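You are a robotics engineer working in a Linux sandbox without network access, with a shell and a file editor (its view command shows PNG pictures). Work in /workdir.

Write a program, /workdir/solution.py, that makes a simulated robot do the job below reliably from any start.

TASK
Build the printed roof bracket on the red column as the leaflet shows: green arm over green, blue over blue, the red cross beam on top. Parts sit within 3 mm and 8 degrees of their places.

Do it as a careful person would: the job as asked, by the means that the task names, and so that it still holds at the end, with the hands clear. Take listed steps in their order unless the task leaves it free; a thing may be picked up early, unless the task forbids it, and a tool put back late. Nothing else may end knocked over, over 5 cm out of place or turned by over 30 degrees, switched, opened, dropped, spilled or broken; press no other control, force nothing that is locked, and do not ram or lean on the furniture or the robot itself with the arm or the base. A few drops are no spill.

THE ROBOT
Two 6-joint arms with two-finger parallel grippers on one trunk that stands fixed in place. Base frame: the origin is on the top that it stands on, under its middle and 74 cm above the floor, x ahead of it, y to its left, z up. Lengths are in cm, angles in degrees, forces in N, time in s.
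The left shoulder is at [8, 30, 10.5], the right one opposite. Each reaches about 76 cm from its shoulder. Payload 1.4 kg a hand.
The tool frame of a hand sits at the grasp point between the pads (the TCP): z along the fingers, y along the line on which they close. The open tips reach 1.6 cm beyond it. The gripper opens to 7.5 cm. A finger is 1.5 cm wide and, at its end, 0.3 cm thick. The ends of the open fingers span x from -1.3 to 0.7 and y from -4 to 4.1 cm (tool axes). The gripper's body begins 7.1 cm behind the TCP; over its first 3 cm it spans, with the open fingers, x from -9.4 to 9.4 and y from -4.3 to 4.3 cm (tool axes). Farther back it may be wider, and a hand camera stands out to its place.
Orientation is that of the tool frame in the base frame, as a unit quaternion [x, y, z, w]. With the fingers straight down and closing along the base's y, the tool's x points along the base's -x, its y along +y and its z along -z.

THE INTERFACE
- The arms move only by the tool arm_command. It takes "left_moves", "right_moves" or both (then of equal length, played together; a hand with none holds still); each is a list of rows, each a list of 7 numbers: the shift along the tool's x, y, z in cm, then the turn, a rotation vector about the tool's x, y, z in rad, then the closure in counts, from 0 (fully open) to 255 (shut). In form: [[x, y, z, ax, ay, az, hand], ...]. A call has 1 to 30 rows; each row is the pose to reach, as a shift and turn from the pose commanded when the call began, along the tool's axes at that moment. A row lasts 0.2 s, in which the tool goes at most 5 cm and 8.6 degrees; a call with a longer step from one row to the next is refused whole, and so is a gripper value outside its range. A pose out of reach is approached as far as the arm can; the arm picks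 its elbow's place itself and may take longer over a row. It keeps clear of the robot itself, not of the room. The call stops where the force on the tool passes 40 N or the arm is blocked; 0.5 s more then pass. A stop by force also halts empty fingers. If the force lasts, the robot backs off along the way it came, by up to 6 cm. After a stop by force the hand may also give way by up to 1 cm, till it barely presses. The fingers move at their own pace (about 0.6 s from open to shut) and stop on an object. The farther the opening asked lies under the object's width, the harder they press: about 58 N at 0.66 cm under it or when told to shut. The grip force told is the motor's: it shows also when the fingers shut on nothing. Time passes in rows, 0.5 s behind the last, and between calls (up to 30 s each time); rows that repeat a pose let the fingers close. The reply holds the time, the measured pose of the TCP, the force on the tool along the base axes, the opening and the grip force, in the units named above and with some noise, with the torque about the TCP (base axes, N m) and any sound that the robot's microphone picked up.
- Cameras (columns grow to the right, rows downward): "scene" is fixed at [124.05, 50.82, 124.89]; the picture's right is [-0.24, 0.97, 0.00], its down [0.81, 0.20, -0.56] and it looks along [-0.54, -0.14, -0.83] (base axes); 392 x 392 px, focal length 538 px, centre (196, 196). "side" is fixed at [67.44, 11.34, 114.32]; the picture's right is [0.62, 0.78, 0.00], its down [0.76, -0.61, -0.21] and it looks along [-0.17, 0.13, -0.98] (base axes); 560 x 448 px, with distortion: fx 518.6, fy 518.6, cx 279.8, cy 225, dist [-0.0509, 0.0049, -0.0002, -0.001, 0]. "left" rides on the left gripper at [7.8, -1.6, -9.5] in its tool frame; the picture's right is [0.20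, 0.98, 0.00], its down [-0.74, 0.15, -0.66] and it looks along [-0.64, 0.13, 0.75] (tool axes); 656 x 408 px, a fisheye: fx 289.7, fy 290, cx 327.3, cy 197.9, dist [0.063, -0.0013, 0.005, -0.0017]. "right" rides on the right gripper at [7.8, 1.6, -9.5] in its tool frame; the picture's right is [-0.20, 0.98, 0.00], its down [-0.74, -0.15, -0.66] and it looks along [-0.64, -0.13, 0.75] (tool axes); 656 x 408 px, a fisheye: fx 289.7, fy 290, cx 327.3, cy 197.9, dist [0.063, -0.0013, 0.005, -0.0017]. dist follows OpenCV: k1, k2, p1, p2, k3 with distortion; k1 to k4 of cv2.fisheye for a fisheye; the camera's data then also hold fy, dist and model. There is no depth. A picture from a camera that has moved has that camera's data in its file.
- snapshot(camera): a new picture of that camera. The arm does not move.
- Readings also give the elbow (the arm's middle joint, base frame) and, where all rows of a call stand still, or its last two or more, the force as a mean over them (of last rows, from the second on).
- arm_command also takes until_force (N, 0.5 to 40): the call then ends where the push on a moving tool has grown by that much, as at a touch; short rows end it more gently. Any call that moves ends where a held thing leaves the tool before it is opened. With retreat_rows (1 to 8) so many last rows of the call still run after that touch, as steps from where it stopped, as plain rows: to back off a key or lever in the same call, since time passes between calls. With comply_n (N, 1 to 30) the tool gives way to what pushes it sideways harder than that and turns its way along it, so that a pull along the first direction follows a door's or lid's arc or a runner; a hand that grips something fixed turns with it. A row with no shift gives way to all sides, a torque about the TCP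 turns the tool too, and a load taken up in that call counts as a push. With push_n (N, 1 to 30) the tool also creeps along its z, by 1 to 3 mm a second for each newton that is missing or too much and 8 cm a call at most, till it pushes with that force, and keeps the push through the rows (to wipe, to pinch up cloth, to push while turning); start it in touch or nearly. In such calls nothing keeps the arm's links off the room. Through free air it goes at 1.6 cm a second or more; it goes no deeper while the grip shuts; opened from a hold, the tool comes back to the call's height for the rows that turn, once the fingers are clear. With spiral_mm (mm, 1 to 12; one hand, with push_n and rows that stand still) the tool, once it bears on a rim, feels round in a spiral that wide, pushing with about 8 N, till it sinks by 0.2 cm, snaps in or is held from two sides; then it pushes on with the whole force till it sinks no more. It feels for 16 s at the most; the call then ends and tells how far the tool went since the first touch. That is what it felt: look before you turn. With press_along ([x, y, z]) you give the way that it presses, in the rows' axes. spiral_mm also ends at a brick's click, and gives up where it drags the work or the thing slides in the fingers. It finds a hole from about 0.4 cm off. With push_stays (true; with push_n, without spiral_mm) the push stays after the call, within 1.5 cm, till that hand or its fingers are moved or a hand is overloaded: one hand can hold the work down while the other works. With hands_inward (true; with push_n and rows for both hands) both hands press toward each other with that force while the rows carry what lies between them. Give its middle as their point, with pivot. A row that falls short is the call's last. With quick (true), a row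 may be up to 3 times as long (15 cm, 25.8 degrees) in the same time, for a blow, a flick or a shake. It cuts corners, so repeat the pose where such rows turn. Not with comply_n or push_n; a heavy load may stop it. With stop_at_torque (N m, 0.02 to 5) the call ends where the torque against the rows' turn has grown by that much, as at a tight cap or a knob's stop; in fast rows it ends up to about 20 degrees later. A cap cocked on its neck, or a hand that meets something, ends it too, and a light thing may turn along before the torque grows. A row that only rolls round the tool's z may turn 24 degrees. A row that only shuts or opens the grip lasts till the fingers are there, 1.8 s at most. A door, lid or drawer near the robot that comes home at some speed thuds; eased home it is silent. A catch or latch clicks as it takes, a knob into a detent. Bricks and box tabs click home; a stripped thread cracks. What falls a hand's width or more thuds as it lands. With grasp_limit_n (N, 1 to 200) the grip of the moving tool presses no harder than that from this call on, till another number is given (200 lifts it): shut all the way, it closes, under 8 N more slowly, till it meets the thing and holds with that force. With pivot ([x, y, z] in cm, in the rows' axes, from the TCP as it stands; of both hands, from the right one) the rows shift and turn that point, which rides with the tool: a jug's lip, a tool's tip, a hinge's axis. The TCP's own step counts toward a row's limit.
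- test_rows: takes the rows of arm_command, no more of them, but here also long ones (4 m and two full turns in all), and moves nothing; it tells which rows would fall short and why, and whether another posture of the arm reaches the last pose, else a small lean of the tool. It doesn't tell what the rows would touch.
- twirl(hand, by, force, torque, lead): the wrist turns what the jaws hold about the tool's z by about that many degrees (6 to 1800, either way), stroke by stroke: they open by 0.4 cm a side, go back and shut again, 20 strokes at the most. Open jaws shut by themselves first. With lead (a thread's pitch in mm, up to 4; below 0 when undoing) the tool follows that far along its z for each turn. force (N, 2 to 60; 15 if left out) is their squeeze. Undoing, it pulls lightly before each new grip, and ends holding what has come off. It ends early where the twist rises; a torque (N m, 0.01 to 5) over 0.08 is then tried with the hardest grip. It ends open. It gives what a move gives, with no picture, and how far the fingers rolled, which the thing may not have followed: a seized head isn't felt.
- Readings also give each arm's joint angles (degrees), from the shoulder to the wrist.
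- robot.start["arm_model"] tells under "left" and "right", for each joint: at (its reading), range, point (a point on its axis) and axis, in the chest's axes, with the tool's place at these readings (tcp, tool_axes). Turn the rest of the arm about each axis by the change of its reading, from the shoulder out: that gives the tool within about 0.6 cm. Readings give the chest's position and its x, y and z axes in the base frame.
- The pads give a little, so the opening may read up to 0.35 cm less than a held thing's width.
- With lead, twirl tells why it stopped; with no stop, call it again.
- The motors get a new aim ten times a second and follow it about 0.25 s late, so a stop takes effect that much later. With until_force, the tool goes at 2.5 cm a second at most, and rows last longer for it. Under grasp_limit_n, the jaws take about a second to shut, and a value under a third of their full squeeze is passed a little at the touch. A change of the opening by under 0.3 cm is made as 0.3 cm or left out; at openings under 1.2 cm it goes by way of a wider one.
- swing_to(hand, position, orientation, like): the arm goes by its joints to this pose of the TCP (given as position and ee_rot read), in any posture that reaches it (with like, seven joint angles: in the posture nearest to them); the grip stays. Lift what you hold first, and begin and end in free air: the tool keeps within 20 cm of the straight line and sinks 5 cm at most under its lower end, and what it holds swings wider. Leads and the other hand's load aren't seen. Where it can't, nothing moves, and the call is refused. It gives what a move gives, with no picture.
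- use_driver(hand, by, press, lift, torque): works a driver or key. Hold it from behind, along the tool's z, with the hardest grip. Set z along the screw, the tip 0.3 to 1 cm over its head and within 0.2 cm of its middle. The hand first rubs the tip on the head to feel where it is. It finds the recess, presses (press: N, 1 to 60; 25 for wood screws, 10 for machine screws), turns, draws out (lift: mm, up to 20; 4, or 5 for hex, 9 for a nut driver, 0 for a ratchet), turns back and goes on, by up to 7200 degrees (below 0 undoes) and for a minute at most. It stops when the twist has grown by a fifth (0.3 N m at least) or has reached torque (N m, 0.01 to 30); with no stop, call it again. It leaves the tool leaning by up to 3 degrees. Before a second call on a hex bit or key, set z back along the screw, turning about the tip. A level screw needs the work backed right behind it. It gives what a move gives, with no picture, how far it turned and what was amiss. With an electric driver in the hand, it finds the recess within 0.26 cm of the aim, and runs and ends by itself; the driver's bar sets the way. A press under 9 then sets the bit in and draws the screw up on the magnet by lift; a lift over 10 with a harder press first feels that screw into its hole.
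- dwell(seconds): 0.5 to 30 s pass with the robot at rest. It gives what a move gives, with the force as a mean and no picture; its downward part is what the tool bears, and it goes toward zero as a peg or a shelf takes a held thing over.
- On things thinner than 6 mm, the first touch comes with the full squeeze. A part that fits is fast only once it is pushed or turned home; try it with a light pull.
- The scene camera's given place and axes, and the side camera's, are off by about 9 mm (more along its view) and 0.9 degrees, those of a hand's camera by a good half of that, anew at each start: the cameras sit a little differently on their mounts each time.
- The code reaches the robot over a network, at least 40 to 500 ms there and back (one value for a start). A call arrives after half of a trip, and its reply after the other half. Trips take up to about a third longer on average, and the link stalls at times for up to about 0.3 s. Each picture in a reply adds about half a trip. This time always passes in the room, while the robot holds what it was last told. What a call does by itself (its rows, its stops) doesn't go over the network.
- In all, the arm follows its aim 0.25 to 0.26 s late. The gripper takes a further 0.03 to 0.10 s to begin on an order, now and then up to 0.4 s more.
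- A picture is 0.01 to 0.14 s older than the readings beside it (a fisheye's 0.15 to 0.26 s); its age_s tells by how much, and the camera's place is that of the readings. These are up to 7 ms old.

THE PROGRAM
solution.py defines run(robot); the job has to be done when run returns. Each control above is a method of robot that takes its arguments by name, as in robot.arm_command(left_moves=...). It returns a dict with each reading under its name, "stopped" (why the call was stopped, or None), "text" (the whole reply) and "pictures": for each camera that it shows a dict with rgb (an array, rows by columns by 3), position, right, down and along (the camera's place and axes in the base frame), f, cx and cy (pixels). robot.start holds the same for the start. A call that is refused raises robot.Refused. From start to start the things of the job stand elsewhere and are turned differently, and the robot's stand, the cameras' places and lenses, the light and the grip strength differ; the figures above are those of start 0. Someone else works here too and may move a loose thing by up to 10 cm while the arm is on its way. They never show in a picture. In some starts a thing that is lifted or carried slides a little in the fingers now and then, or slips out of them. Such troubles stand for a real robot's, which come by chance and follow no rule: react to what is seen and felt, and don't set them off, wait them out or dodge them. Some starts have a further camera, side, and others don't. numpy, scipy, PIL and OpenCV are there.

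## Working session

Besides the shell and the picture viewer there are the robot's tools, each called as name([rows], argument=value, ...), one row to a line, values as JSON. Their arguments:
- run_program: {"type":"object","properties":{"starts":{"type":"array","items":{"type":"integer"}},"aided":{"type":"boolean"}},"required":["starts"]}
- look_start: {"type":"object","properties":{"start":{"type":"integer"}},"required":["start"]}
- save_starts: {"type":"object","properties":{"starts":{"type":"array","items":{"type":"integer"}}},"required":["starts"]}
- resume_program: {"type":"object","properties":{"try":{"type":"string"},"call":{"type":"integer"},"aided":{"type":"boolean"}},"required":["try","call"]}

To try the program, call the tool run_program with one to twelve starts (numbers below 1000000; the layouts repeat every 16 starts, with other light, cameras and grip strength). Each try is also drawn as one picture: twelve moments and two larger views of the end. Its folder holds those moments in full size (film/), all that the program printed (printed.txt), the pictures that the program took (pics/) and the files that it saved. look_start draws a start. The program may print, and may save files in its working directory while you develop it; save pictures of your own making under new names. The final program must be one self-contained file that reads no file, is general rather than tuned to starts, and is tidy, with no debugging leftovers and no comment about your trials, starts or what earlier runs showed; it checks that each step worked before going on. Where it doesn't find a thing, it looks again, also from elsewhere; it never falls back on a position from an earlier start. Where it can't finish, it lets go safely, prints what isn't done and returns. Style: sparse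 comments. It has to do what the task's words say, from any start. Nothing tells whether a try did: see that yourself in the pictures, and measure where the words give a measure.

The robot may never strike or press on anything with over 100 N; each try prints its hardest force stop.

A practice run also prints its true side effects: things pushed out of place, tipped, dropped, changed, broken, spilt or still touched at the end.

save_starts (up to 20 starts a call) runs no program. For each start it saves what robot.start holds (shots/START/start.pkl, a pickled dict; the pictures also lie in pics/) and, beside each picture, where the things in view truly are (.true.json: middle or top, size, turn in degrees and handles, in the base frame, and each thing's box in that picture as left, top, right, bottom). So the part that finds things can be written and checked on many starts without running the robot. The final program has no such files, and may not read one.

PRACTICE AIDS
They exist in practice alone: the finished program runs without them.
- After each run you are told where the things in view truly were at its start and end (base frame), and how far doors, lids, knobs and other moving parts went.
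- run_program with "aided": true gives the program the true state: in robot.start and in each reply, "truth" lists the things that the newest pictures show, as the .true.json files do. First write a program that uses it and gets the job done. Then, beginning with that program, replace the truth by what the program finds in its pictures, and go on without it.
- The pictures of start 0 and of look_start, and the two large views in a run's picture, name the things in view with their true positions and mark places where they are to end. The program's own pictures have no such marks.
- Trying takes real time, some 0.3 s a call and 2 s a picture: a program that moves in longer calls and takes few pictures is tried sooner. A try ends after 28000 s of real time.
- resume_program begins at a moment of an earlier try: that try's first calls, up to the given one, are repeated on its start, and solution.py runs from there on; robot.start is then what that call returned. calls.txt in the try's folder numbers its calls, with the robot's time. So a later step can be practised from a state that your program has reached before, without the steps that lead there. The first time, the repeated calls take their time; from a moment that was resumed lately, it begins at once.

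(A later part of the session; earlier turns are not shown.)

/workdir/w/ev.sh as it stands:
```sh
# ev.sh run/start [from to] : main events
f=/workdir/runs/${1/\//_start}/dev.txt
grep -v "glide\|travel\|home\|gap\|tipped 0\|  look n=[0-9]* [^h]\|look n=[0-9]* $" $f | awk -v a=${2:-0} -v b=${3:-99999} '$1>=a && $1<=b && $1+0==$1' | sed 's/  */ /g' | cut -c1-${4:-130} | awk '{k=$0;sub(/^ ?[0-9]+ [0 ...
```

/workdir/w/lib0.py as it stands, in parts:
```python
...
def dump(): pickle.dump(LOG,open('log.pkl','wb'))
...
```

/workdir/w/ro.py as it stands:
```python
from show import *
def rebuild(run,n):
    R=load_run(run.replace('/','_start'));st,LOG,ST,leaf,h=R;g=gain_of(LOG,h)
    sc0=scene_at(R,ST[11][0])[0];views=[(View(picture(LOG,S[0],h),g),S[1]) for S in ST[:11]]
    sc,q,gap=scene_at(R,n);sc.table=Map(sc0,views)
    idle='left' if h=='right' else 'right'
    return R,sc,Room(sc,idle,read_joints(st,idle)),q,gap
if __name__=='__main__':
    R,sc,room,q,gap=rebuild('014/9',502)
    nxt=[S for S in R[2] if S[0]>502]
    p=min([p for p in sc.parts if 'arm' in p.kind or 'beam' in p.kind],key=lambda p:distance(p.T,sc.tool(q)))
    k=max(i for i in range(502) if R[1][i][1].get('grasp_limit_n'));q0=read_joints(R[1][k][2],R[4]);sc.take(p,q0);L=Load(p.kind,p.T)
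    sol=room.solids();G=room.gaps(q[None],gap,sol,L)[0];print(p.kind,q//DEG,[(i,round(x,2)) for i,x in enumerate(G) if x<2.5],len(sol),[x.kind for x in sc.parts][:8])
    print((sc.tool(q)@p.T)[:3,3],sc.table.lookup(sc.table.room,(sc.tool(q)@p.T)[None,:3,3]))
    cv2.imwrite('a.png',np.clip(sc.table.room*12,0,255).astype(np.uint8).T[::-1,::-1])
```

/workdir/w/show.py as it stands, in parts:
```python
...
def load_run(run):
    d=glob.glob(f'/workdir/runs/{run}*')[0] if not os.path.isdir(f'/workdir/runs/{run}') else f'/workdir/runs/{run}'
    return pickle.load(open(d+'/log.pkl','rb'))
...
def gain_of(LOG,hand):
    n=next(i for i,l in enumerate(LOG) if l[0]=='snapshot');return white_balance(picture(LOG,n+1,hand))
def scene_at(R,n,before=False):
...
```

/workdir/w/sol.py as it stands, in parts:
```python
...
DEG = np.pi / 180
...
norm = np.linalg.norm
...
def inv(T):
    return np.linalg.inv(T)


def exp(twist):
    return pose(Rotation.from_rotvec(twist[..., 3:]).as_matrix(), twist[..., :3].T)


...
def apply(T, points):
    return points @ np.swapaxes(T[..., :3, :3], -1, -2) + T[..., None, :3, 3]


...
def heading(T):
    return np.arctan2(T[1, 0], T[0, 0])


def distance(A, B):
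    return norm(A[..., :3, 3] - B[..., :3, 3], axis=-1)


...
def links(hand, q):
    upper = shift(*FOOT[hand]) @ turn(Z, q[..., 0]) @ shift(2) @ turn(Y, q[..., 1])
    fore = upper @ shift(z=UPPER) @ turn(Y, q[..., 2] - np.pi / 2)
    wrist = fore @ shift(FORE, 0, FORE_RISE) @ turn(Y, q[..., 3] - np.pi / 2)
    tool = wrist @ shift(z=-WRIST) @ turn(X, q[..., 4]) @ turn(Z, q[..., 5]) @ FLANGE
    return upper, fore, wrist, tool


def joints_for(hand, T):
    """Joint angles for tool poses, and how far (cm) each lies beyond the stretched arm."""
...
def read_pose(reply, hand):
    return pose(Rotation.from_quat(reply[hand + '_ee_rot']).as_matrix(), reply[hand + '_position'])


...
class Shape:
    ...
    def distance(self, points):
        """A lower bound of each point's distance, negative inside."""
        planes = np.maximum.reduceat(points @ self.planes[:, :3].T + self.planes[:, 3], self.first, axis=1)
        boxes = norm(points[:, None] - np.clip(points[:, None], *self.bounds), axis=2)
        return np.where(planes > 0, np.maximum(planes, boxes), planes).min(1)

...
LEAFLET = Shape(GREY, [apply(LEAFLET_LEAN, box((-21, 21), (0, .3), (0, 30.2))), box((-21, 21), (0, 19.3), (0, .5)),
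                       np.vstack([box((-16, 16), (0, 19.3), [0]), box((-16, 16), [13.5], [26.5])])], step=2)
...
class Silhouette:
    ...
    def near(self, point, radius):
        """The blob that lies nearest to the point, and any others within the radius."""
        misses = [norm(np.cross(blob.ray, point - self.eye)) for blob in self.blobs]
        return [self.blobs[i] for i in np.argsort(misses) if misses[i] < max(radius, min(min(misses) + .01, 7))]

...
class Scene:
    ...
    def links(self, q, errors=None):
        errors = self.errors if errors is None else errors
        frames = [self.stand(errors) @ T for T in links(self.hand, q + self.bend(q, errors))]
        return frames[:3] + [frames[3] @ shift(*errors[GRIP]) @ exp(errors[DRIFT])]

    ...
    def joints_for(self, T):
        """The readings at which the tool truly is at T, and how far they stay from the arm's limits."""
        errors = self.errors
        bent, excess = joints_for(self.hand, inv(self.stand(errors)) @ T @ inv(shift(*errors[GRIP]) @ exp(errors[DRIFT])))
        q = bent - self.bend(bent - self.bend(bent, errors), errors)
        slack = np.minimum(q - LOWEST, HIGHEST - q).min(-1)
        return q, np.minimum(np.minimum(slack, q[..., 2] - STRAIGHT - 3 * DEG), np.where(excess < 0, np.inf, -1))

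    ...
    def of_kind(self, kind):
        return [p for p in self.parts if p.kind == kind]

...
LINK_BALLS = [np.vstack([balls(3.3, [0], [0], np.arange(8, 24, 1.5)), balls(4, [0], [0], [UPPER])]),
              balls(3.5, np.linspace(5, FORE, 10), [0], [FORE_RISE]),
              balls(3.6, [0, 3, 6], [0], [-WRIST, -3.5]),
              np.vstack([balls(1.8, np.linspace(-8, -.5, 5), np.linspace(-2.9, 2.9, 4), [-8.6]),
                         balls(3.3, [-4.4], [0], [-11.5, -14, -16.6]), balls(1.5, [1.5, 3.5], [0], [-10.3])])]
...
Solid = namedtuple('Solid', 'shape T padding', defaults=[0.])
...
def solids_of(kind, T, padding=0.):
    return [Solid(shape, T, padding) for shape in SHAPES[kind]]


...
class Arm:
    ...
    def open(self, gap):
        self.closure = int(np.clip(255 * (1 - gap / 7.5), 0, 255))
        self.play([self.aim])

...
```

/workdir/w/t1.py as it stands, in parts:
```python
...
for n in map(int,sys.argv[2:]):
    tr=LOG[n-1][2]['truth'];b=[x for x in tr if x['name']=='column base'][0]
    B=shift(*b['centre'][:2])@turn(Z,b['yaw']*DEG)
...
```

```bash
cd /workdir/w && for s in 18 25 21 30; do echo == $s; bash ev.sh 018/$s | grep -v "look\| PUT" | cut -c1-110; done
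```

```text
== 18
 30 64.5 PICK 0.8 block [52.86 22.53 -0. ] grasp [ 0.31 -0. 2.15] lean -8 [ -17. 43. 70. 65. 6. -110.]
 53 107.7 PICK 0.8 block [65.75 27.41 0. ] grasp [-0.74 0. 1.96] lean 37 [ -1. 55. 52. 36. -10. -14.]
 75 148.3 DRAG block [73.68 39.02 -0.02] r 68.3 [-9.99 0.42 0. ] [ 7. 66. 48. 12. -11. -100.] yaw 33
 88 175.8 EXPECT block False (0.421875, 64) [ 2.54 -1.05 1.05]
 88 175.8 SEARCH ['block']
 99 202.1 ADOPT True block [66.64 38.47 1.36] up [ 0.01 -0.85 0.52]
 99 202.1 DRAG block [67.35 37.94 0.81] r 61.9 [-8.91 -1.24 0. ] [ 13. 64. 39. 41. -12. 53.] yaw 45
 112 229.8 EXPECT block False (0.0, 99) [-0.71 0.53 0.56]
 112 229.8 SEARCH ['block']
 123 257.2 ADOPT True block [61.87 39.98 1.37] up [ 0.02 -0.84 0.54]
 123 257.2 DRAG block [62.37 39.25 0.8 ] r 57.1 [-9.84 -1.76 0. ] [ 18. 53. 59. 34. -20. 60.] yaw 23
 137 287.6 EXPECT block True (0.9782608695652174, 46) [0.27 1.3 0.56]
 137 287.6 DRAG block [53.91 38.27 0.8 ] r 48.6 [-1.97 -0.37 0. ] [ 19. 34. 92. 20. -21. 50.] yaw 35
 149 307.2 EXPECT block True (0.9545454545454546, 44) [0.1 1.64 0.56]
 149 307.2 DRAG block [53.15 39. 0.81] r 48.0 [-9.79 -2.03 0. ] [ 23. 27. 103. 13. -24. 58.] yaw 33
 162 331.8 EXPECT block False (0.0, 99) [-0.63 0.62 0.56]
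 162 331.8 SEARCH ['block']
 177 373.6 ADOPT True block [51.27 40.68 1.52] up [-0. -1. 0.04]
 177 373.6 DRAG block [52.01 39.94 1.47] r 47.1 [-9.73 -2.3 0. ] [ 25. 25. 110. 9. -24. 78.] yaw 32
 190 403.6 EXPECT block False (0.07142857142857142, 28) [-0.66 0.67 0.04]
 190 403.6 SEARCH ['block']
 209 453.9 ADOPT True block [50.15 41.75 1.52] up [ 0.01 -1. 0.04]
 209 453.9 DRAG block [50.89 41.01 1.48] r 46.2 [-9.07 -4.21 0. ] [ 27. 25. 107. 12. -25. 57.] yaw 20
 222 485.6 EXPECT block False (0.0, 99) [-0.74 0.75 0.04]
 222 485.6 SEARCH ['block']
 237 525.8 ADOPT True block [49. 42.74 1.53] up [ 0. -1. 0.03]
 237 525.8 DRAG block [49.75 42. 1.49] r 45.4 [-8.04 -5.95 0. ] [ 32. 27. 129. -35. -38. 67.] yaw 9
 253 561.4 EXPECT block False (0.0, 99) [-0.74 0.74 0.04]
 253 561.4 SEARCH ['block']
 266 596.8 ADOPT True block [48.73 42.85 1.48] up [ 0.02 -0.99 0.11]
 266 596.8 PICK cross beam [60.03 52.62 0. ] grasp [-8.28 0. 1.76] lean 45 [ 29. 32. 96. 10. -20. -24.]
 281 637.0 SWEEP block [74.82 56.47 -0.06] r 73.7 [-2.41 -9.7 0. ] [ 33. 56. 52. 31. -23. -28.]
 289 654.3 SWEPT True (0.5, 4) [73.15 49.04 -0.06] r 69.8
 298 670.7 DRAG block [49.49 42.11 1.43] r 45.1 [-9.58 -2.88 0. ] [ 33. 28. 133. -45. -39. 70.] yaw 29
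 311 698.3 EXPECT block False None [-0.75 0.73 0.07]
 311 698.3 SEARCH ['block']
 324 735.3 ADOPT True block [48.28 43.21 1.53] up [-0.02 -1. 0.05]
 324 735.3 DRAG block [49.02 42.46 1.47] r 44.8 [-8.88 -4.59 0. ] [ 33. 29. 131. -45. -39. 70.] yaw 17
 328 751.4 SETBACK the block lies otherwise than thought
 328 751.4 DRAG block [49.12 42.46 1.47] r 44.9 [-8.89 -4.59 0. ] [ 33. 29. 132. -45. -38. 70.] yaw 122
 340 774.5 EXPECT block False None [-0.75 0.74 0.05]
 340 774.5 SEARCH ['block']
 352 806.9 ADOPT True block [47.94 43.47 1.53] up [ 0.01 -1. 0.02]
 352 806.9 DRAG block [48.71 42.75 1.51] r 44.6 [-7.9 -6.13 0. ] [ 34. 30. 131. -45. -39. 70.] yaw 9
 366 839.1 EXPECT block False (0.0, 99) [-0.76 0.72 0.01]
 366 839.1 SEARCH ['block']
 382 883.7 ADOPT True block [47.8 43.48 1.5 ] up [-0. -1. 0.01]
 382 883.7 DRAG block [48.57 42.76 1.49] r 44.4 [-9.52 -3.07 0. ] [ 31. 21. 118. 2. -27. 68.] yaw 29
 395 914.2 EXPECT block False None [-0.77 0.72 0.03]
 395 914.2 SEARCH ['block']
 407 944.5 ADOPT True block [47. 44.18 1.49] up [-0.01 -1. 0.03]
 407 944.5 DRAG block [47.76 43.46 1.45] r 43.9 [-9.45 -3.27 0. ] [ 24. 18. 132. -20. -24. -112.] yaw 27
 420 974.1 EXPECT block False None [-0.76 0.73 0.03]
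 420 974.1 SEARCH ['block']
 437 1014.5 ADOPT True block [45.64 45.01 1.44] up [ 0. -1. 0.07]
 437 1014.5 DRAG block [46.49 44.4 1.37] r 43.0 [-8.59 -5.11 0. ] [ 19. 14. 136. -19. -9. -111.] yaw 24
 450 1043.7 EXPECT block True (0.9692307692307692, 65) [-0.04 2.41 0.07]
 450 1043.7 PICK 0.8 block [39.17 41.4 1.37] grasp [-0. -1.48 1.51] lean -41 [ 44. 13. 132. 24. -41. 104.]
 462 1073.2 SETBACK the fingers did not get round the block
 463 1075.6 PICK 0.8 block [39.1 41.39 1.49] grasp [-0. -1.51 0.9 ] lean -30 [ 39. 12. 125. 34. -29. 108.]
 485 1116.6 EXPECT block True (0.8636363636363636, 66) [-0.72 -0.18 1.06]
 485 1116.6 DRAG block [74.38 48.57 -0.07] r 70.9 [-2.45 -1.73 0. ] [ 14. 76. 31. 15. -11. -100.] yaw 56
 500 1142.7 EXPECT block True (0.8676470588235294, 68) [0.1 0.07 1.05]
 500 1142.7 PICK cross beam [57.88 49.13 -0. ] grasp [-8.24 0. 1.86] lean 38 [ 28. 31. 94. 23. -20. -30.]
 513 1170.2 SWEEP block [72.42 47.19 -0.06] r 68.6 [-5.07 -8.62 0. ] [ 29. 59. 42. 50. -26. -42.]
 521 1187.1 SWEPT True (1.0, 1) [67.98 39.4 -0.06] r 62.7
 530 1203.0 DRAG block [69.79 39.43 -0.06] r 64.5 [-8.8 -4.76 0. ] [ 6. 58. 62. 10. -9. -100.] yaw 136
 534 1212.8 SETBACK the block lies otherwise than thought
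 534 1212.8 DRAG block [69.69 39.5 -0.03] r 64.4 [-8.79 -4.77 0. ] [ 4. 60. 54. 19. 1. -101.] yaw 46
 549 1239.1 EXPECT block True (0.8783783783783784, 74) [0.39 0.66 1.06]
 549 1239.1 DRAG block [61.77 35.62 -0.02] r 56.1 [-2.7 -1.3 0. ] [ 4. 40. 91. 3. -9. -101.] yaw 55
 562 1260.1 EXPECT block True (0.881578947368421, 76) [-0.2 0.16 1.06]
 562 1260.1 PICK 1.0827433388230814 block [59.33 34.71 -0. ] grasp [-0.31 -0.14 2.7 ] lean -7 [ -2. 56. 47. 68
 585 1306.3 PICK long green arm [25.29 28.69 -0. ] grasp [-9.74 0. 2.16] lean 37 [-55. -11. 141. 64. 33. 109.]
 608 1350.6 PICK cross beam [60.08 48.52 -0.03] grasp [-0. -9.78 1.76] lean 45 [ 1. 56. 49. 62. 43. 69.]
 619 1374.1 SWEEP block [80.73 44.48 -0.04] r 76.1 [-2.04 -4.57 0. ] [ 24. 62. 41. 37. -24. -28.]
 627 1392.4 SWEPT True (1.0, 11) [79.51 41.37 -0.04] r 74.4
 636 1407.9 DRAG block [79.55 41.36 -0.04] r 74.4 [-5.93 -0.92 0. ] [ 8. 82. 28. 0. 10. 91.] yaw 77
 649 1436.6 EXPECT block True (0.8873239436619719, 71) [0.52 0.17 1.05]
 649 1436.6 DRAG block [74.75 40.7 -0.04] r 69.6 [-9.88 -1.54 0. ] [ 5. 72. 35. 18. 2. -91.] yaw 78
 665 1469.6 EXPECT block True (0.9861111111111112, 72) [ 0.36 -0.02 1.05]
 665 1469.6 PICK 0.8 block [65.68 39.24 -0.04] grasp [-0. -0.74 1.96] lean 37 [ 9. 56. 50. 36. -3. -5.]
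== 25
 30 57.5 PICK 0.8 block [55.63 19.06 0.01] grasp [-0.57 0. 1.97] lean 15 [-13. 54. 47. 64. 5. 17.]
 54 93.8 PICK 0.8 cross beam [63.9 50.03 -0.01] grasp [-9.74 0. 1.86] lean 38 [ 6. 51. 58. 47. 31. 45.]
 79 138.4 DRAG block [70.29 25.45 -0.04] r 64.5 [-9.98 0.71 0. ] [ -8. 62. 47. 28. 2. -91.] yaw 22
 92 164.8 EXPECT block False None [-0. -0. 1.05]
 92 164.8 SEARCH ['block']
 105 188.7 ADOPT True block [64.52 25.03 1.4 ] up [ 0.01 -1. 0.03]
 105 188.7 PICK 0.8 block [65.55 24.87 1.36] grasp [-0. -1.01 2.04] lean 36 [-5. 51. 57. 35. -3. -8.]
 120 216.0 STOPPED stopped in row 11 (left hand): the held thing left the tool; the commanded pose is now the 
 120 216.0 SETBACK stopped in row 11 (left hand): the held thing left the tool; the commanded pose is now the 
 120 216.0 SEARCH ['block']
 132 238.3 ADOPT True block [63.46 15.02 1.03] up [0. 0. 1.]
 132 238.3 PICK 0.8 block [63.46 15.02 -0.02] grasp [0. 0.74 1.96] lean 37 [-13. 53. 57. 33. -9. -14.]
 152 275.7 PICK cross beam [59.54 46.2 -0. ] grasp [-9.78 0. 1.76] lean 45 [ 23. 22. 111. 3. -15. -20.]
 164 300.4 SWEEP block [81.38 38.18 -0.02] r 75.8 [-2.63 3.01 0. ] [-7. 58. 49. 33. 23. 21.]
 172 316.0 SWEPT True (1.0, 13) [80.25 40.3 -0.02] r 75.0
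 181 331.0 PICK cross beam [56.61 47.43 -0. ] grasp [-9.78 0. 1.76] lean 45 [ 23. 17. 119. -1. -10. -13.]
 194 351.9 SWEEP block [80.14 40.23 -0.02] r 74.8 [-3.71 3.35 0. ] [-8. 62. 40. 40. 27. 27.]
 202 367.8 SWEPT True (0.6, 10) [77.84 43.27 -0.02] r 73.1
 211 385.4 PICK long blue arm [32.2 9.42 0.01] grasp [-9.74 0. 1.86] lean 37 [-65. -2. 133. 36. 35. 66.]
 222 410.6 SWEEP block [77.87 43.27 -0.02] r 73.1 [-2.85 2.81 0. ] [-2. 59. 43. 44. 19. 23.]
 230 427.2 SWEPT True (0.0, 0) [75.73 45.37 -0.02] r 71.4
 233 433.2 STOPPED stopped in row 8 (left hand): the held thing left the tool; the commanded pose is now the m
 233 433.2 SETBACK stopped in row 8 (left hand): the held thing left the tool; the commanded pose is now the m
 234 435.5 SEARCH ['long blue arm']
 246 460.7 ADOPT True long blue arm [46.53 19.19 1.52] up [-0. 0. 1.]
 246 460.7 PICK 0.8 long blue arm [46.53 19.19 -0.03] grasp [3.86 0. 2.34] lean 22 [-15. 34. 84. 40. 3. 5.]
 269 500.2 DRAG block [76.24 45.47 -0.02] r 71.9 [-9.91 1.32 0. ] [ 3. 74. 41. -5. 20. -76.] yaw 42
 285 532.8 EXPECT block False None [-0. -0. 1.05]
 285 532.8 SEARCH ['block']
 296 549.4 ADOPT True block [74.76 45.3 1.04] up [0. 0. 1.]
 296 549.4 DRAG block [74.76 45.3 -0.01] r 70.4 [-7.59 -4.84 0. ] [ 5. 68. 51. -6. 18. -75.] yaw 163
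 309 577.5 EXPECT block False None [-0. -0. 1.05]
 309 577.5 SEARCH ['block']
 320 596.2 ADOPT True block [70.36 43.37 1.52] up [-0.83 0.01 0.55]
 320 596.2 PICK 0.8 block [71.06 43.9 0.94] grasp [ 0.31 -0. 2.05] lean 49 [ 7. 65. 39. 30. 23. 18.]
 325 613.2 SETBACK no room for the fingers at the block
 326 614.8 DRAG block [71.17 43.99 0.93] r 66.7 [-10. -0.31 0. ] [ 8. 55. 70. -4. 3. -92.] yaw 37
 341 648.5 EXPECT block False (0.45569620253164556, 79) [0.33 0.4 0.58]
 341 648.5 SEARCH ['block']
 352 668.1 ADOPT True block [62.56 44.18 1.33] up [ 1. -0.01 0.01]
 352 668.1 PICK 0.8 block [63.34 44.87 1.32] grasp [0.66 0. 2.04] lean 37 [10. 52. 56. 37. 18. 22.]
 375 718.0 EXPECT block True (0.9090909090909091, 66) [-0.38 -0.7 1.05]
 375 718.0 PICK 0.8 block [53.34 51.87 -0. ] grasp [-0.1 0. 2.45] lean -22 [ 13. 50. 63. 59. 22. -113.]
 394 746.7 PICK 0.8 block [53.41 47.96 -0. ] grasp [ 0.74 -0. 1.96] lean 37 [12. 51. 57. 62. 37. 71.]
 408 777.2 SETBACK the block cannot be put there as it is held
 409 779.0 SEARCH ['base']
== 21
 30 63.0 PICK 0.8 block [34.46 38.15 -0.02] grasp [-0.49 0. 2.04] lean 7 [ 17. 12. 114. 45. 4. 25.]
 54 107.1 PICK 0.8 block [52.89 21.78 -0.02] grasp [-0.49 0. 2.04] lean 7 [-12. 53. 49. 71. -5. -53.]
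 75 143.8 DRAG block [72.28 29.34 0. ] r 66.3 [-9. 0.09 0. ] [ 6. 63. 60. -6. -16. 81.] yaw 82
 88 173.8 EXPECT block True (0.927536231884058, 69) [0.74 0.12 1.04]
 88 173.8 PICK 0.8 block [64.49 29.53 -0. ] grasp [0. 0.74 1.96] lean 37 [ 1. 50. 60. 32. -10. -14.]
 108 214.6 SEARCH ['short blue arm']
 111 220.9 DRAG block [76.05 35.59 -0. ] r 70.3 [-9.64 2.66 0. ] [ 2. 73. 37. 14. 23. 105.] yaw 35
 127 255.2 EXPECT block True (0.9746835443037974, 79) [ 0.78 -1.05 1.05]
 127 255.2 PICK 0.8 block [67.65 37.13 -0. ] grasp [-0.78 0. 1.86] lean 45 [ 1. 60. 45. 34. 25. 26.]
 148 297.2 PICK cross beam [59.32 51.37 -0.01] grasp [0. 9.78 1.76] lean 45 [ 30. 27. 103. 8. -20. -24.]
 159 322.4 SWEEP block [80.64 42.85 0. ] r 75.7 [-4.23 4.26 0. ] [-4. 58. 48. 32. 23. 25.]
 167 340.4 SWEPT True (0.7142857142857143, 14) [77.81 46.52 0. ] r 73.7
 176 355.4 PICK cross beam [60.33 52.35 0. ] grasp [0. 9.78 1.76] lean 45 [ 26. 26. 105. 2. -8. -9.]
 186 376.9 SWEEP block [77.87 46.48 0.01] r 73.7 [-4.55 -8.9 0. ] [ 28. 58. 47. 35. -26. -31.]
 194 395.2 SWEPT True (0.75, 8) [75.91 38.45 0.01] r 70.4
 203 411.1 DRAG block [76.23 38.67 0.01] r 70.8 [-8.91 -4.55 0. ] [ 3. 75. 35. 6. 4. -88.] yaw 52
 217 439.3 EXPECT block True (0.8333333333333334, 72) [ 0.8 -0.57 1.05]
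== 30
 30 56.9 PICK 0.8 block [51.66 14.96 -0.01] grasp [-0.4 0. 2.1] lean 0 [-14. 53. 51. 74. 1. 88.]
 43 73.3 SETBACK the fingers did not get round the block
 44 75.6 PICK 0.8 block [51.58 14.97 -0.01] grasp [-0.49 0. 2.04] lean 7 [-16. 52. 52. 74. 8. 90.]
 67 111.8 PICK 0.8 block [65.07 18.31 -0.01] grasp [-0.74 0. 1.96] lean 38 [-10. 57. 48. 37. -10. -12.]
 89 150.0 DRAG block [67.65 24.53 -0. ] r 61.9 [-9.66 -2.58 0. ] [ 1. 52. 74. -1. -14. 80.] yaw 146
 102 175.8 EXPECT block False (0.0, 99) [-0. -0. 1.05]
 102 175.8 SEARCH ['block']
 113 200.0 ADOPT True block [62.42 23.49 1.47] up [0. 1. 0.04]
 113 200.0 PICK 0.8 block [63.47 23.55 1.43] grasp [0. 0.66 2.04] lean 35 [-8. 47. 64. 31. 7. 11.]
 136 241.9 EXPECT block True (0.9838709677419355, 62) [ 0.14 -0.16 1.05]
 136 241.9 PICK cross beam [60.07 44.24 0. ] grasp [-8.24 0. 1.86] lean 37 [ 19. 28. 98. 16. -10. -14.]
 148 266.9 SWEEP block [79.37 36.04 -0.04] r 73.6 [-4.96 8.69 0. ] [-4. 54. 52. 35. 12. 17.]
 156 284.7 SWEPT True (0.0, 0) [74.9 43.86 -0.04] r 70.3
 165 298.1 DRAG block [77.19 43.58 -0.04] r 72.5 [-5.15 -3.07 0. ] [ 4. 75. 38. 4. 18. -99.] yaw 76
 181 327.5 EXPECT block True (0.8571428571428571, 63) [4.41 2.61 1.05]
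 181 327.5 DRAG block [76.7 43.52 -0.03] r 72.0 [-4.94 0.8 0. ] [ 3. 76. 35. 6. 19. -99.] yaw 114
 195 349.9 EXPECT block True (0.9014084507042254, 71) [ 1.61 -0.47 1.05]
 195 349.9 DRAG block [73.8 43.86 -0.03] r 69.2 [-1.7 -1.05 0. ] [ 2. 77. 33. 5. 32. -73.] yaw 75
 209 373.8 EXPECT block True (0.925, 80) [0.47 0.06 1.06]
 209 373.8 PICK cross beam [57.71 43.14 0. ] grasp [-8.24 0. 1.86] lean 37 [ 21. 24. 103. 17. -15. -21.]
 212 385.9 SETBACK the cross beam does not show where it was
 212 385.9 PICK 0.8 cross beam [60.52 48.49 0.02] grasp [-3.11 0. 2.35] lean -37 [ 1. 68. 35. 68. 39. -99.]
 225 409.2 SETBACK the cross beam cannot be put there as it is held
 234 422.8 EXPECT cross beam True (0.9935691318327974, 311) [ 0. -0.18 1. ]
 234 422.8 DRAG block [72.83 43.23 -0.02] r 68.1 [-2.94 -0.58 0. ] [ 6. 64. 54. 1. 5. -86.] yaw 103
 247 445.6 EXPECT block True (0.8953488372093024, 86) [-0.2 0.64 1.06]
 247 445.6 PICK cross beam [56.03 42.01 -0. ] grasp [-8.28 0. 1.76] lean 45 [-6. 52. 56. 68. 47. 89.]
 263 477.1 SWEEP block [70.09 43.37 -0.01] r 65.5 [-5.51 2.37 0. ] [-9. 57. 47. 47. 39. 53.]
 271 493.0 SWEPT True (1.0, 12) [65.65 45.57 -0.01] r 61.6
 280 507.8 DRAG block [66.02 45.65 -0.04] r 62.0 [-1.99 -0.16 0. ] [ 10. 51. 77. -4. 5. -86.] yaw 133
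 295 536.8 EXPECT block True (0.8117647058823529, 85) [-0.47 0.01 1.05]
 295 536.8 PICK cross beam [58.16 41. 0.01] grasp [-8.14 0. 2.04] lean 22 [ 1. 54. 48. 69. 23. 73.]
```

```bash
cd /workdir/w && cat > mv.py <<'E'
# mv.py run/start [names] : when things truly moved (aided runs)
from show import *
names=sys.argv[2].split(',') if len(sys.argv)>2 else ['leaflet','column base']
for run in sys.argv[1].split(','):
    R=load_run(run.replace('/','_start'));last={}
    for n,l in enumerate(R[1]):
        if l[0]=='snapshot' and isinstance(l[2],dict):
            for x in l[2].get('truth') or []:
                if x['name'] in names:
                    v=np.r_[x['centre'],x['yaw']];o=last.get(x['name'])
                    if o is not None and (np.abs(v-o[1])>(.06,.06,.06,.7)).any(): print(run,x['name'],'between',o[0],n+1,o[1],v-o[1])
                    if o is None or (np.abs(v-o[1])>(.06,.06,.06,.7)).any(): last[x['name']]=[n+1,v]
                    else: o[0]=n+1
E
python mv.py 018/18,018/25,018/21,017/21,017/18,017/25,017/17,017/19,017/23,017/26,017/28,017/29,017/30; grep -n "" ../runs/018_start25/dev.txt | sed -n '/ 394 /,/ 420 /p' | cut -d: -f2- | cut -c1-150 | head -40
```

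```text
018/18 column base between 144 149 [45.7 33.9  4.1 45. ] [ 0.  -0.1  0.   0. ]
018/18 leaflet between 190 194 [28.1 61.1 13.3 51. ] [-1.2  2.3  0.  -4. ]
018/18 column base between 217 222 [45.7 33.8  4.1 45. ] [-0.1  0.   0.   0. ]
018/18 column base between 306 311 [45.6 33.8  4.1 45. ] [0. 0. 0. 1.]
018/18 leaflet between 311 315 [26.9 63.4 13.3 47. ] [-0.3  0.6  0.  -1. ]
018/18 column base between 335 340 [45.6 33.8  4.1 46. ] [-0.1 -0.1  0.   0. ]
018/18 column base between 390 395 [45.5 33.7  4.1 46. ] [0. 0. 0. 1.]
018/18 leaflet between 405 407 [26.6 64.  13.3 46. ] [-0.8  1.6  0.  -2. ]
018/18 leaflet between 407 411 [25.8 65.6 13.3 44. ] [-0.1  0.2  0.   0. ]
018/18 column base between 415 420 [45.5 33.7  4.1 47. ] [-0.1 -0.1  0.   0. ]
018/25 column base between 278 285 [48.1 30.7  4.1 40. ] [-0.2  0.   0.   0. ]
018/21 leaflet between 30 34 [27.5 56.7 13.3 45. ] [-0.2  0.   0.   0. ]
017/21 leaflet between 30 34 [27.5 56.7 13.3 45. ] [-0.2  0.   0.   0. ]
017/21 column base between 204 211 [45.6 34.1  4.1 46. ] [-0.1 -0.1  0.   0. ]
017/18 column base between 151 160 [45.7 33.9  4.1 45. ] [-0.1 -0.1  0.   0. ]
017/18 leaflet between 278 280 [28.1 61.1 13.3 51. ] [-0.1  0.3  0.   1. ]
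017/17 column base between 122 127 [44.8 28.   4.1 48. ] [-0.1 -0.1  0.   0. ]
 394  746.7   look n=15 
 394  746.7 PICK 0.8 block [53.41 47.96 -0.  ] grasp [ 0.74 -0.    1.96] lean 37 [12. 51. 57. 62. 37. 71.]
 396  762.9     travel 3 free 0.5 [-0.05 -0.09 -0.02  0.13  0.03  0.14]
 398  763.7   look n=15 
 399  765.8     glide [0.4 0.6 -0.0 -0.0 0.2 -0.0]
 399  765.8     home 0.72 [0.4 0.6 -0.0 -0.0 0.2 -0.0]
 400  767.4     glide [0.2 -1.3 1.1 0.1 0.1 -0.2]
 401  769.0     glide [0.8 -0.0 3.4 0.1 -0.2 0.3]
 402  769.0   look n=14 
 403  770.5     glide [-1.8 1.3 -1.5 -0.0 0.3 -0.0]
 406  773.3     home 0.57 [0.2 0.4 -0.5 0.1 0.0 0.4]
 408  777.2   gap 2.92
 408  777.2 PUT [52.06 47.8   0.  ] tilt 0
 408  777.2 SETBACK the block cannot be put there as it is held
 409  779.0 SEARCH ['base']
 411  787.4     travel 2 free 0.2 [-0.09  0.17  0.21 -0.37  0.1   0.45]
 412  787.4   look n=14 held 0.99/79 [-0.8 0.3 -0.3 0.2 0.7 -0.1] B:0.68/19
 413  791.4     travel 1 free 2.1 [-0.02  0.44 -0.26  0.03  0.08  0.09]
 414  791.4   look n=14 held 0.97/79 [-0.8 0.3 -0.3 0.2 0.7 -0.0]
 415  795.9     travel 1 free 2.1 [ 0.17 -0.56  0.62 -0.18 -0.05 -0.04]
 416  795.9   look n=14 held 0.99/79 [-0.8 0.3 -0.3 0.2 0.6 -0.0]
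 417  800.8     travel 1 free 3.0 [ 0.18  0.4  -0.4   0.19  0.01  0.04]
 418  800.8   look n=14 held 0.98/64 [-0.8 0.3 -0.2 0.2 0.6 -0.0] LG:0.64/72 B:0.60/45
 419  803.8     travel 1 free 2.7 [-0.24  0.44 -0.81  0.54  0.09  0.66]
 420  803.8   look n=14 held 0.97/79 [-0.8 0.3 -0.2 0.2 0.6 -0.0]
```

```bash
cd /workdir/w && cat > near.py <<'E'
# near.py run/start from to [leaflet|base] : closest model balls along the commanded rows
from ro import *
def path(R,a,b):
    st,LOG,ST,leaf,h=R;out=[]
    for n in range(a,b):
        name,kw,r=LOG[n]
        if name!='arm_command' or not isinstance(r,dict): continue
        rows=np.array(kw[h+'_moves']);E=exp(rows[:,:6]);T=read_pose(r,h)@inv(E[-1])@E
        out+=[(n+1,q,r[h+'_finger_gap']) for q in joints_for(h,T)[0]]
    return out
def closest(sc,room,P,solids):
    res=[]
    for n,q,gap in P:
        fr=sc.links(q)
        for k,(F,B) in enumerate(zip(fr,LINK_BALLS[:3]+[room.hand_balls])):
            W=apply(F,B[:,:3])
            for s in solids:
                d=s.shape.distance(apply(inv(s.T),W))-B[:,3];i=d.argmin()
                res.append((d[i],n,k,B[i],q//DEG,apply(inv(s.T),W[i:i+1])[0],s.T,F))
    return sorted(res,key=lambda r:r[0])
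if __name__=='__main__':
  for it in sys.argv[1:]:
    run,a,b,what=it.split(':');a,b=int(a),int(b)
    R,sc,room,q,gap=rebuild(run,a)
    tr=[x for l in R[1][:a] if l[0]=='snapshot' for x in l[2].get('truth') or [] if x['name']==('leaflet' if what=='l' else 'column base')][-1]
    solids=[Solid(LEAFLET,sc.leaflet)] if what=='l' else solids_of('base',sc.of_kind('base')[0].T)
    print(it,'believed',apply(solids[0].T,np.array([[0,6.85*(what=='l'),0]]))[0],'%.1f'%(heading(solids[0].T)/DEG),'true',tr['centre'],tr['yaw'])
    seen=set()
    for r in closest(sc,room,path(R,a,b),solids):
        if r[2] not in seen and r[0]<6: seen.add(r[2]);print('   %.1f call %d link %d'%r[:3],*r[3:6])
E
python near.py 018/21:30:34:l 017/21:30:34:l 018/18:190:194:l 018/18:311:315:l 018/18:405:407:l 017/18:278:280:l 018/25:278:285:b 017/21:204:211:b 017/18:151:160:b 017/17:122:127:b 018/18:144:149:b 018/18:217:222:b 018/18:306:311:b 018/18:390:395:b
```

```text
018/21:30:34:l believed [82.3  82.02  0.  ] -45.5 true [27.5, 56.7, 13.3] 45.0
017/21:30:34:l believed [88.06 76.26  0.  ] -45.0 true [27.5, 56.7, 13.3] 45.0
018/18:190:194:l believed [88.46 33.34  0.  ] -135.0 true [28.1, 61.1, 13.3] 51.0
018/18:311:315:l believed [88.46 33.34  0.  ] -135.0 true [26.9, 63.4, 13.3] 47.0
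018/18:405:407:l believed [88.46 33.34  0.  ] -135.0 true [26.6, 64.0, 13.3] 46.0
017/18:278:280:l believed [81.4  83.02  0.  ] -43.0 true [28.1, 61.1, 13.3] 51.0
018/25:278:285:b believed [48.27 30.45  0.06] 39.5 true [48.1, 30.7, 4.1] 40.0
   -0.5 call 284 link 2 [ 0.   0.  -3.5  3.6] [  6.  50.  94. -35.  14. -79.] [4.33 2.44 9.45]
   0.5 call 284 link 1 [24.5  0.   6.   3.5] [  6.  50.  94. -35.  14. -79.] [ 1.58  4.21 10.68]
   2.0 call 284 link 3 [ -4.4   0.  -16.6   3.3] [  6.  50.  94. -35.  14. -79.] [7.43 0.82 8.03]
017/21:204:211:b believed [45.35 33.75  0.05] 46.1 true [45.6, 34.1, 4.1] 46.0
   -0.3 call 210 link 1 [24.5  0.   6.   3.5] [  5.  57.  81. -30.  -7. -94.] [ 4.06 -2.92  9.69]
   1.8 call 210 link 2 [ 0.   0.  -7.4  3.6] [  5.  57.  81. -30.  -7. -94.] [ 9.35 -7.37  7.06]
   2.2 call 210 link 3 [ -4.4   0.  -16.6   3.3] [  5.  57.  81. -30.  -7. -94.] [ 9.47 -7.11  7.12]
017/18:151:160:b believed [45.98 34.02  0.09] 45.1 true [45.7, 33.9, 4.1] 45.0
   0.4 call 159 link 1 [24.5  0.   6.   3.5] [  8.  58.  80. -26. -10. -96.] [ 5.01 -1.04  9.85]
   2.4 call 159 link 2 [ 0.   0.  -3.5  3.6] [  8.  58.  80. -26. -10. -96.] [ 7.6  -2.96  8.49]
   2.8 call 159 link 3 [ -4.4   0.  -16.6   3.3] [  8.  58.  80. -26. -10. -96.] [10.67 -4.7   6.93]
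017/17:122:127:b believed [44.58 27.85  0.06] 47.6 true [44.8, 28.0, 4.1] 48.0
   0.1 call 126 link 2 [ 0.   0.  -3.5  3.6] [  1.  45. 102. -35. -13. -97.] [ 4.72 -0.46  9.92]
   0.3 call 126 link 1 [24.5  0.   6.   3.5] [  1.  45. 102. -35. -13. -97.] [ 2.53  1.83 11.42]
   0.9 call 126 link 3 [-6.12 -2.9  -8.6   1.8 ] [  1.  45. 102. -35. -13. -97.] [ 8.89 -8.95  2.22]
018/18:144:149:b believed [45.91 33.99  0.08] 45.0 true [45.7, 33.9, 4.1] 45.0
   -0.4 call 148 link 3 [  3.5   0.  -10.3   1.5] [ 19.  32.  99.  16. -21.  50.] [1.31 1.33 9.07]
018/18:217:222:b believed [45.84 33.88  0.12] 45.1 true [45.7, 33.8, 4.1] 45.0
   2.7 call 219 link 3 [  8.4  -1.7 -10.3   1.9] [ 27.  23. 110.   8. -25.  57.] [-1.64  2.04 12.57]
018/18:306:311:b believed [45.75 33.82  0.09] 45.7 true [45.6, 33.8, 4.1] 45.0
   2.6 call 307 link 3 [-0.5  2.9 -8.6  1.8] [ 33.  27. 133. -46. -39.  70.] [ 2.98 11.05  4.02]
018/18:390:395:b believed [45.66 33.7   0.07] 46.7 true [45.5, 33.7, 4.1] 46.0
   3.4 call 393 link 3 [  8.4  -1.7 -10.3   1.9] [ 31.  19. 122.   0. -26.  68.] [-2.06  4.08 12.23]
```

```bash
cd /workdir/w && cat > lf0.py <<'E'
# caches the survey of every logged run
from show import *
out={}
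for d in sorted(glob.glob('/workdir/runs/01[4-9]_start*')):
    run=os.path.basename(d)
    try: R=load_run(run)
    except Exception as e: print(run,e);continue
    st,LOG,ST,leaf,h=R
    tr=[x for l in LOG[:40] if l[0]=='snapshot' for x in l[2].get('truth') or [] if x['name']=='leaflet'] or [x for x in st.get('truth',[]) if x['name']=='leaflet']
    b=apply(leaf,np.array([[0,7.25,0]]))[0] if leaf is not None else np.zeros(3)
    print(run,h,b[:2],'%.1f'%(heading(leaf)/DEG if leaf is not None else 0),tr and (tr[0]['centre'],tr[0]['yaw']), 'BAD' if tr and norm(b[:2]-tr[0]['centre'][:2])>2.5 else '')
    out[run]=(dict(st,pictures={c:p for c,p in st['pictures'].items()}),LOG[:ST[11][0]],ST[:12],tr[0] if tr else None,h)
pickle.dump(out,open('surveys.pkl','wb'))
E
python lf0.py; sed -n 1,110p ../s/b_vision.py
```

```text
014_start0 left [27.77 59.16] 46.0 ([27.0, 60.3, 13.3], 46.0) 
014_start1 left [28.75 52.91] 40.5 ([27.1, 54.7, 13.3], 41.0) 
014_start2 left [88.   77.59] -44.5 ([28.1, 61.1, 13.3], 51.0) BAD
014_start3 right [ 54.07 -12.99] -43.0 ([56.5, -10.9, 13.3], -43.0) BAD
014_start4 left [28.49 60.45] 49.5 ([27.7, 62.0, 13.3], 50.0) 
014_start5 left [84.24 80.44] -45.0 ([27.5, 56.7, 13.3], 45.0) BAD
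014_start6 left [27.88 58.61] 51.0 ([26.5, 60.6, 13.3], 51.0) 
014_start7 left [32.78 60.97] 43.5 ([31.1, 62.5, 13.3], 45.0) 
014_start8 left [29.33 51.02] 46.5 ([28.2, 52.8, 13.3], 47.0) 
014_start9 left [31.49 52.65] 49.5 ([28.6, 54.3, 13.3], 50.0) BAD
015_start0 left [27.61 59.  ] 45.5 ([27.0, 60.3, 13.3], 46.0) 
015_start14 left [32.61 51.3 ] 45.5 ([31.1, 53.5, 13.3], 46.0) BAD
015_start15 left [29.63 52.01] 43.0 ([28.2, 54.1, 13.3], 44.0) BAD
015_start3 right [ 54.37 -12.99] -43.0 ([56.5, -10.9, 13.3], -43.0) BAD
015_start5 left [28.9  54.59] 44.5 ([27.5, 56.7, 13.3], 45.0) BAD
015_start6 left [28.38 59.01] 51.0 ([26.5, 60.6, 13.3], 51.0) 
015_start7 left [32.78 60.97] 43.5 ([31.1, 62.5, 13.3], 45.0) 
015_start9 left [31.27 52.34] 48.5 ([28.6, 54.3, 13.3], 50.0) BAD
016_start14 left [32.5  51.19] 44.5 ([31.1, 53.5, 13.3], 46.0) BAD
016_start2 left [85.94 79.44] -45.0 ([28.1, 61.1, 13.3], 51.0) BAD
016_start4 left [28.49 60.65] 49.5 ([27.7, 62.0, 13.3], 50.0) 
016_start5 left [28.9  54.79] 44.5 ([27.5, 56.7, 13.3], 45.0) 
016_start7 left [32.9  61.09] 44.5 ([31.1, 62.5, 13.3], 45.0) 
016_start9 left [31.27 52.34] 48.5 ([28.6, 54.3, 13.3], 50.0) BAD
017_start17 left [28.75 52.71] 40.5 ([27.1, 54.7, 13.3], 41.0) BAD
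017_start18 left [81.67 83.31] -43.0 ([28.1, 61.1, 13.3], 51.0) BAD
017_start19 right [ 53.97 -13.39] -43.0 ([56.5, -10.9, 13.3], -43.0) BAD
017_start21 left [88.34 76.54] -45.0 ([27.5, 56.7, 13.3], 45.0) BAD
017_start23 left [32.9  61.29] 44.5 ([31.1, 62.5, 13.3], 45.0) 
017_start25 left [30.77 51.94] 48.5 ([28.6, 54.3, 13.3], 50.0) BAD
017_start26 right [ 60.41 -15.25] -49.5 ([61.3, -14.0, 13.3], -50.0) 
017_start28 left [25.99 54.62] 39.0 ([24.8, 55.9, 13.3], 41.0) 
017_start29 right [ 69.01 -28.25] -49.5 ([72.0, -27.0, 13.3], -49.0) BAD
017_start30 left [32.34 51.23] 44.0 ([31.1, 53.5, 13.3], 46.0) BAD
018_start18 left [88.74 33.06] -135.0 ([28.1, 61.1, 13.3], 51.0) BAD
018_start21 left [82.59 82.3 ] -45.5 ([27.5, 56.7, 13.3], 45.0) BAD
018_start25 left [31.15 52.4 ] 50.0 ([28.6, 54.3, 13.3], 50.0) BAD
018_start30 left [32.5  51.39] 44.5 ([31.1, 53.5, 13.3], 46.0) BAD
# ---------------------------------------------------------------- pictures

WOOD_COLOUR = np.array([185, 140, 92], np.float32)
TINTS = np.array([[0, 0, 0], [.68, .17, .15], [.62, .26, .12], [.5, .41, .09], [.2, .56, .24], [.16, .28, .56],
                  [.36, .33, .31], [.36, .33, .31]], np.float32)
TINT_RANGE = np.array([0, .27, .2, .12, .27, .27, .09, 1])
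CELL = .25
Body = namedtuple('Body', 'shape T part')
Edges = namedtuple('Edges', 'body rays normals depths')


def hsv(image):
    return cv2.split(cv2.cvtColor(image.astype(np.float32) / 255, cv2.COLOR_RGB2HSV))


def white_balance(picture):
    h, s, v = hsv(picture['rgb'])
    wood = (h > 20) & (h < 45) & (s > .33) & (s < .72) & (v > .3)
    return (WOOD_COLOUR / np.median(picture['rgb'][wood], 0) if wood.mean() > .02 else np.ones(3)).astype(np.float32)


def camera_pose(picture):
    axes = np.array([picture['right'], picture['down'], picture['along']]).T
    return pose(Rotation.from_matrix(axes).as_matrix(), picture['position'])


class View:
    """One picture. Points and rays are given in the camera's frame."""

    def __init__(self, picture, gain):
        self.lens, self.f = picture, picture['f']
        self.image = picture['rgb'].astype(np.float32) * gain
        h, s, v = hsv(cv2.GaussianBlur(self.image, (0, 0), .7))
        self.labels = np.zeros(h.shape, np.uint8)
        self.labels[s < .3] = GREY
        self.labels[(h > 24) & (h < 36) & (s >= .33)] = WOOD
        self.labels[(v < .4) & (s < .45)] = DARK
        for colour, low, high, vivid in ((RED, -14, 11, .5), (ORANGE, 11, 23, .64), (YELLOW, 34.5, 55, .62),
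                                         (YELLOW, 39, 55, .45), (GREEN, 65, 150, .3), (BLUE, 214, 260, .28)):
            self.labels[((h - low) % 360 < high - low) & (s > vivid) & (v > .08)] = colour
        self.white = (s < .22) & (v > .55)
        black = cv2.morphologyEx((picture['rgb'].max(2) < 9).astype(np.uint8), cv2.MORPH_OPEN, np.ones((5, 5)))
        self.valid = cv2.erode(1 - black, np.ones((7, 7)), borderValue=0)

    def project(self, P):
        lens, k = self.lens, self.lens.get('dist')
        if lens.get('model') == 'fisheye':
            r = np.hypot(P[..., 0], P[..., 1]) + 1e-9
            angle = np.minimum(np.arctan2(r, P[..., 2]), 1.5)
            scale = angle * np.polyval([k[3], k[2], k[1], k[0], 1], angle ** 2) / r
        else:
            scale = 1 / np.maximum(P[..., 2], 1e-3)
            if k is not None:
                scale = scale * (1 + k[0] * np.minimum((P[..., 0] ** 2 + P[..., 1] ** 2) * scale ** 2, 2))
        return np.stack([self.f * scale * P[..., 0] + lens['cx'],
                         lens.get('fy', self.f) * scale * P[..., 1] + lens['cy']], -1).astype(np.float32)

    def rays(self):
        """The line of sight of each pixel."""
        lens, angles = self.lens, np.linspace(0, 1.5, 300)
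        rows, columns = np.indices(self.labels.shape)
        offsets = np.stack([columns - lens['cx'], (rows - lens['cy']) * self.f / lens.get('fy', self.f)], -1)
        radii = self.project(np.c_[np.sin(angles), 0 * angles, np.cos(angles)])[:, 0] - lens['cx']
        angle = np.interp(norm(offsets, axis=2, keepdims=True), radii, angles)
        return np.concatenate([np.sin(angle) * unit(offsets), np.cos(angle)], 2)

    def sample(self, layer, P, smooth=False):
        uv = self.project(P if P.ndim == 3 else P[:, None])
        values = cv2.remap(layer, uv, None, cv2.INTER_LINEAR if smooth else cv2.INTER_NEAREST)
        return values if P.ndim == 3 else values[:, 0]

    def across(self, layer, edges, pixels, smooth=False):
        steps = np.atleast_2d(pixels)[..., None] / self.f
        return self.sample(layer, edges.rays[:, None] + steps * edges.normals[:, None], smooth)

    def contour(self, body):
        shape, T = body.shape, body.T
        sight = shape.points - inv(T)[:3, 3]
        rim = np.flatnonzero((sight * shape.faces1).sum(1) * (sight * shape.faces2).sum(1) < 0)
        P = apply(T, shape.points[rim])
        rays, depths = unit(P), norm(P, axis=1)
        normals = np.cross(shape.tangents[rim] @ T[:3, :3].T, rays)
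        length = norm(normals, axis=1) * shape.step * self.f / depths
        outward = (shape.faces1[rim] + shape.faces2[rim]) @ T[:3, :3].T
        normals = unit(normals) * np.sign((normals * outward).sum(1))[:, None]
        keep = np.diff(np.floor(np.cumsum(np.minimum(1, length / 3))), prepend=0) > 0
        keep &= self.sample(self.valid, P) > 0
        return rays[keep], normals[keep], depths[keep]

    def outline(self, bodies, which):
        """Where the given bodies should show a clear border against something of another colour."""
        found = [(np.full(len(c[0]), i),) + c for i in which for c in [self.contour(bodies[i])]]
        edges = Edges(*map(np.concatenate, zip(*found)))
        rays = edges.rays[:, None] + np.array([-3, -.5, .5, 3])[:, None] / self.f * edges.normals[:, None]
        depth, hit = (a.reshape(-1, 4) for a in trace(bodies, unit(rays).reshape(-1, 3)))
        colours = np.array([b.shape.colour for b in bodies] + [WOOD])
        seen, own = colours[hit], colours[edges.body]
        clear = ((hit[:, 1] == edges.body) & (seen[:, 0] == own) & (seen[:, 2] != own) & (seen[:, 3] == seen[:, 2])
                 & (depth[:, 2] > edges.depths - .05) & (depth[:, 3] > edges.depths - .3))
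        return Edges(*(a[clear] for a in edges)), own[clear]

    def rough_border(self, edges, colours, reach):
        """Pixels from each edge sample to the nearest end of its colour."""
        steps = np.arange(-reach.max() - 4, reach.max() + 4.1)
        inside = self.across(self.labels, edges, steps) == colours[:, None]
        total = np.cumsum(np.c_[np.zeros(len(inside)), inside], 1)
        at = np.arange(4, len(steps) - 4)
        drop = (2 * total[:, at] - total[:, at - 3] - total[:, at + 3]) / 3
        offset = steps[at] - .5
        best = (drop - .25 * np.abs(offset) / reach[:, None] - 9 * (np.abs(offset) > reach[:, None])).argmax(1)
```

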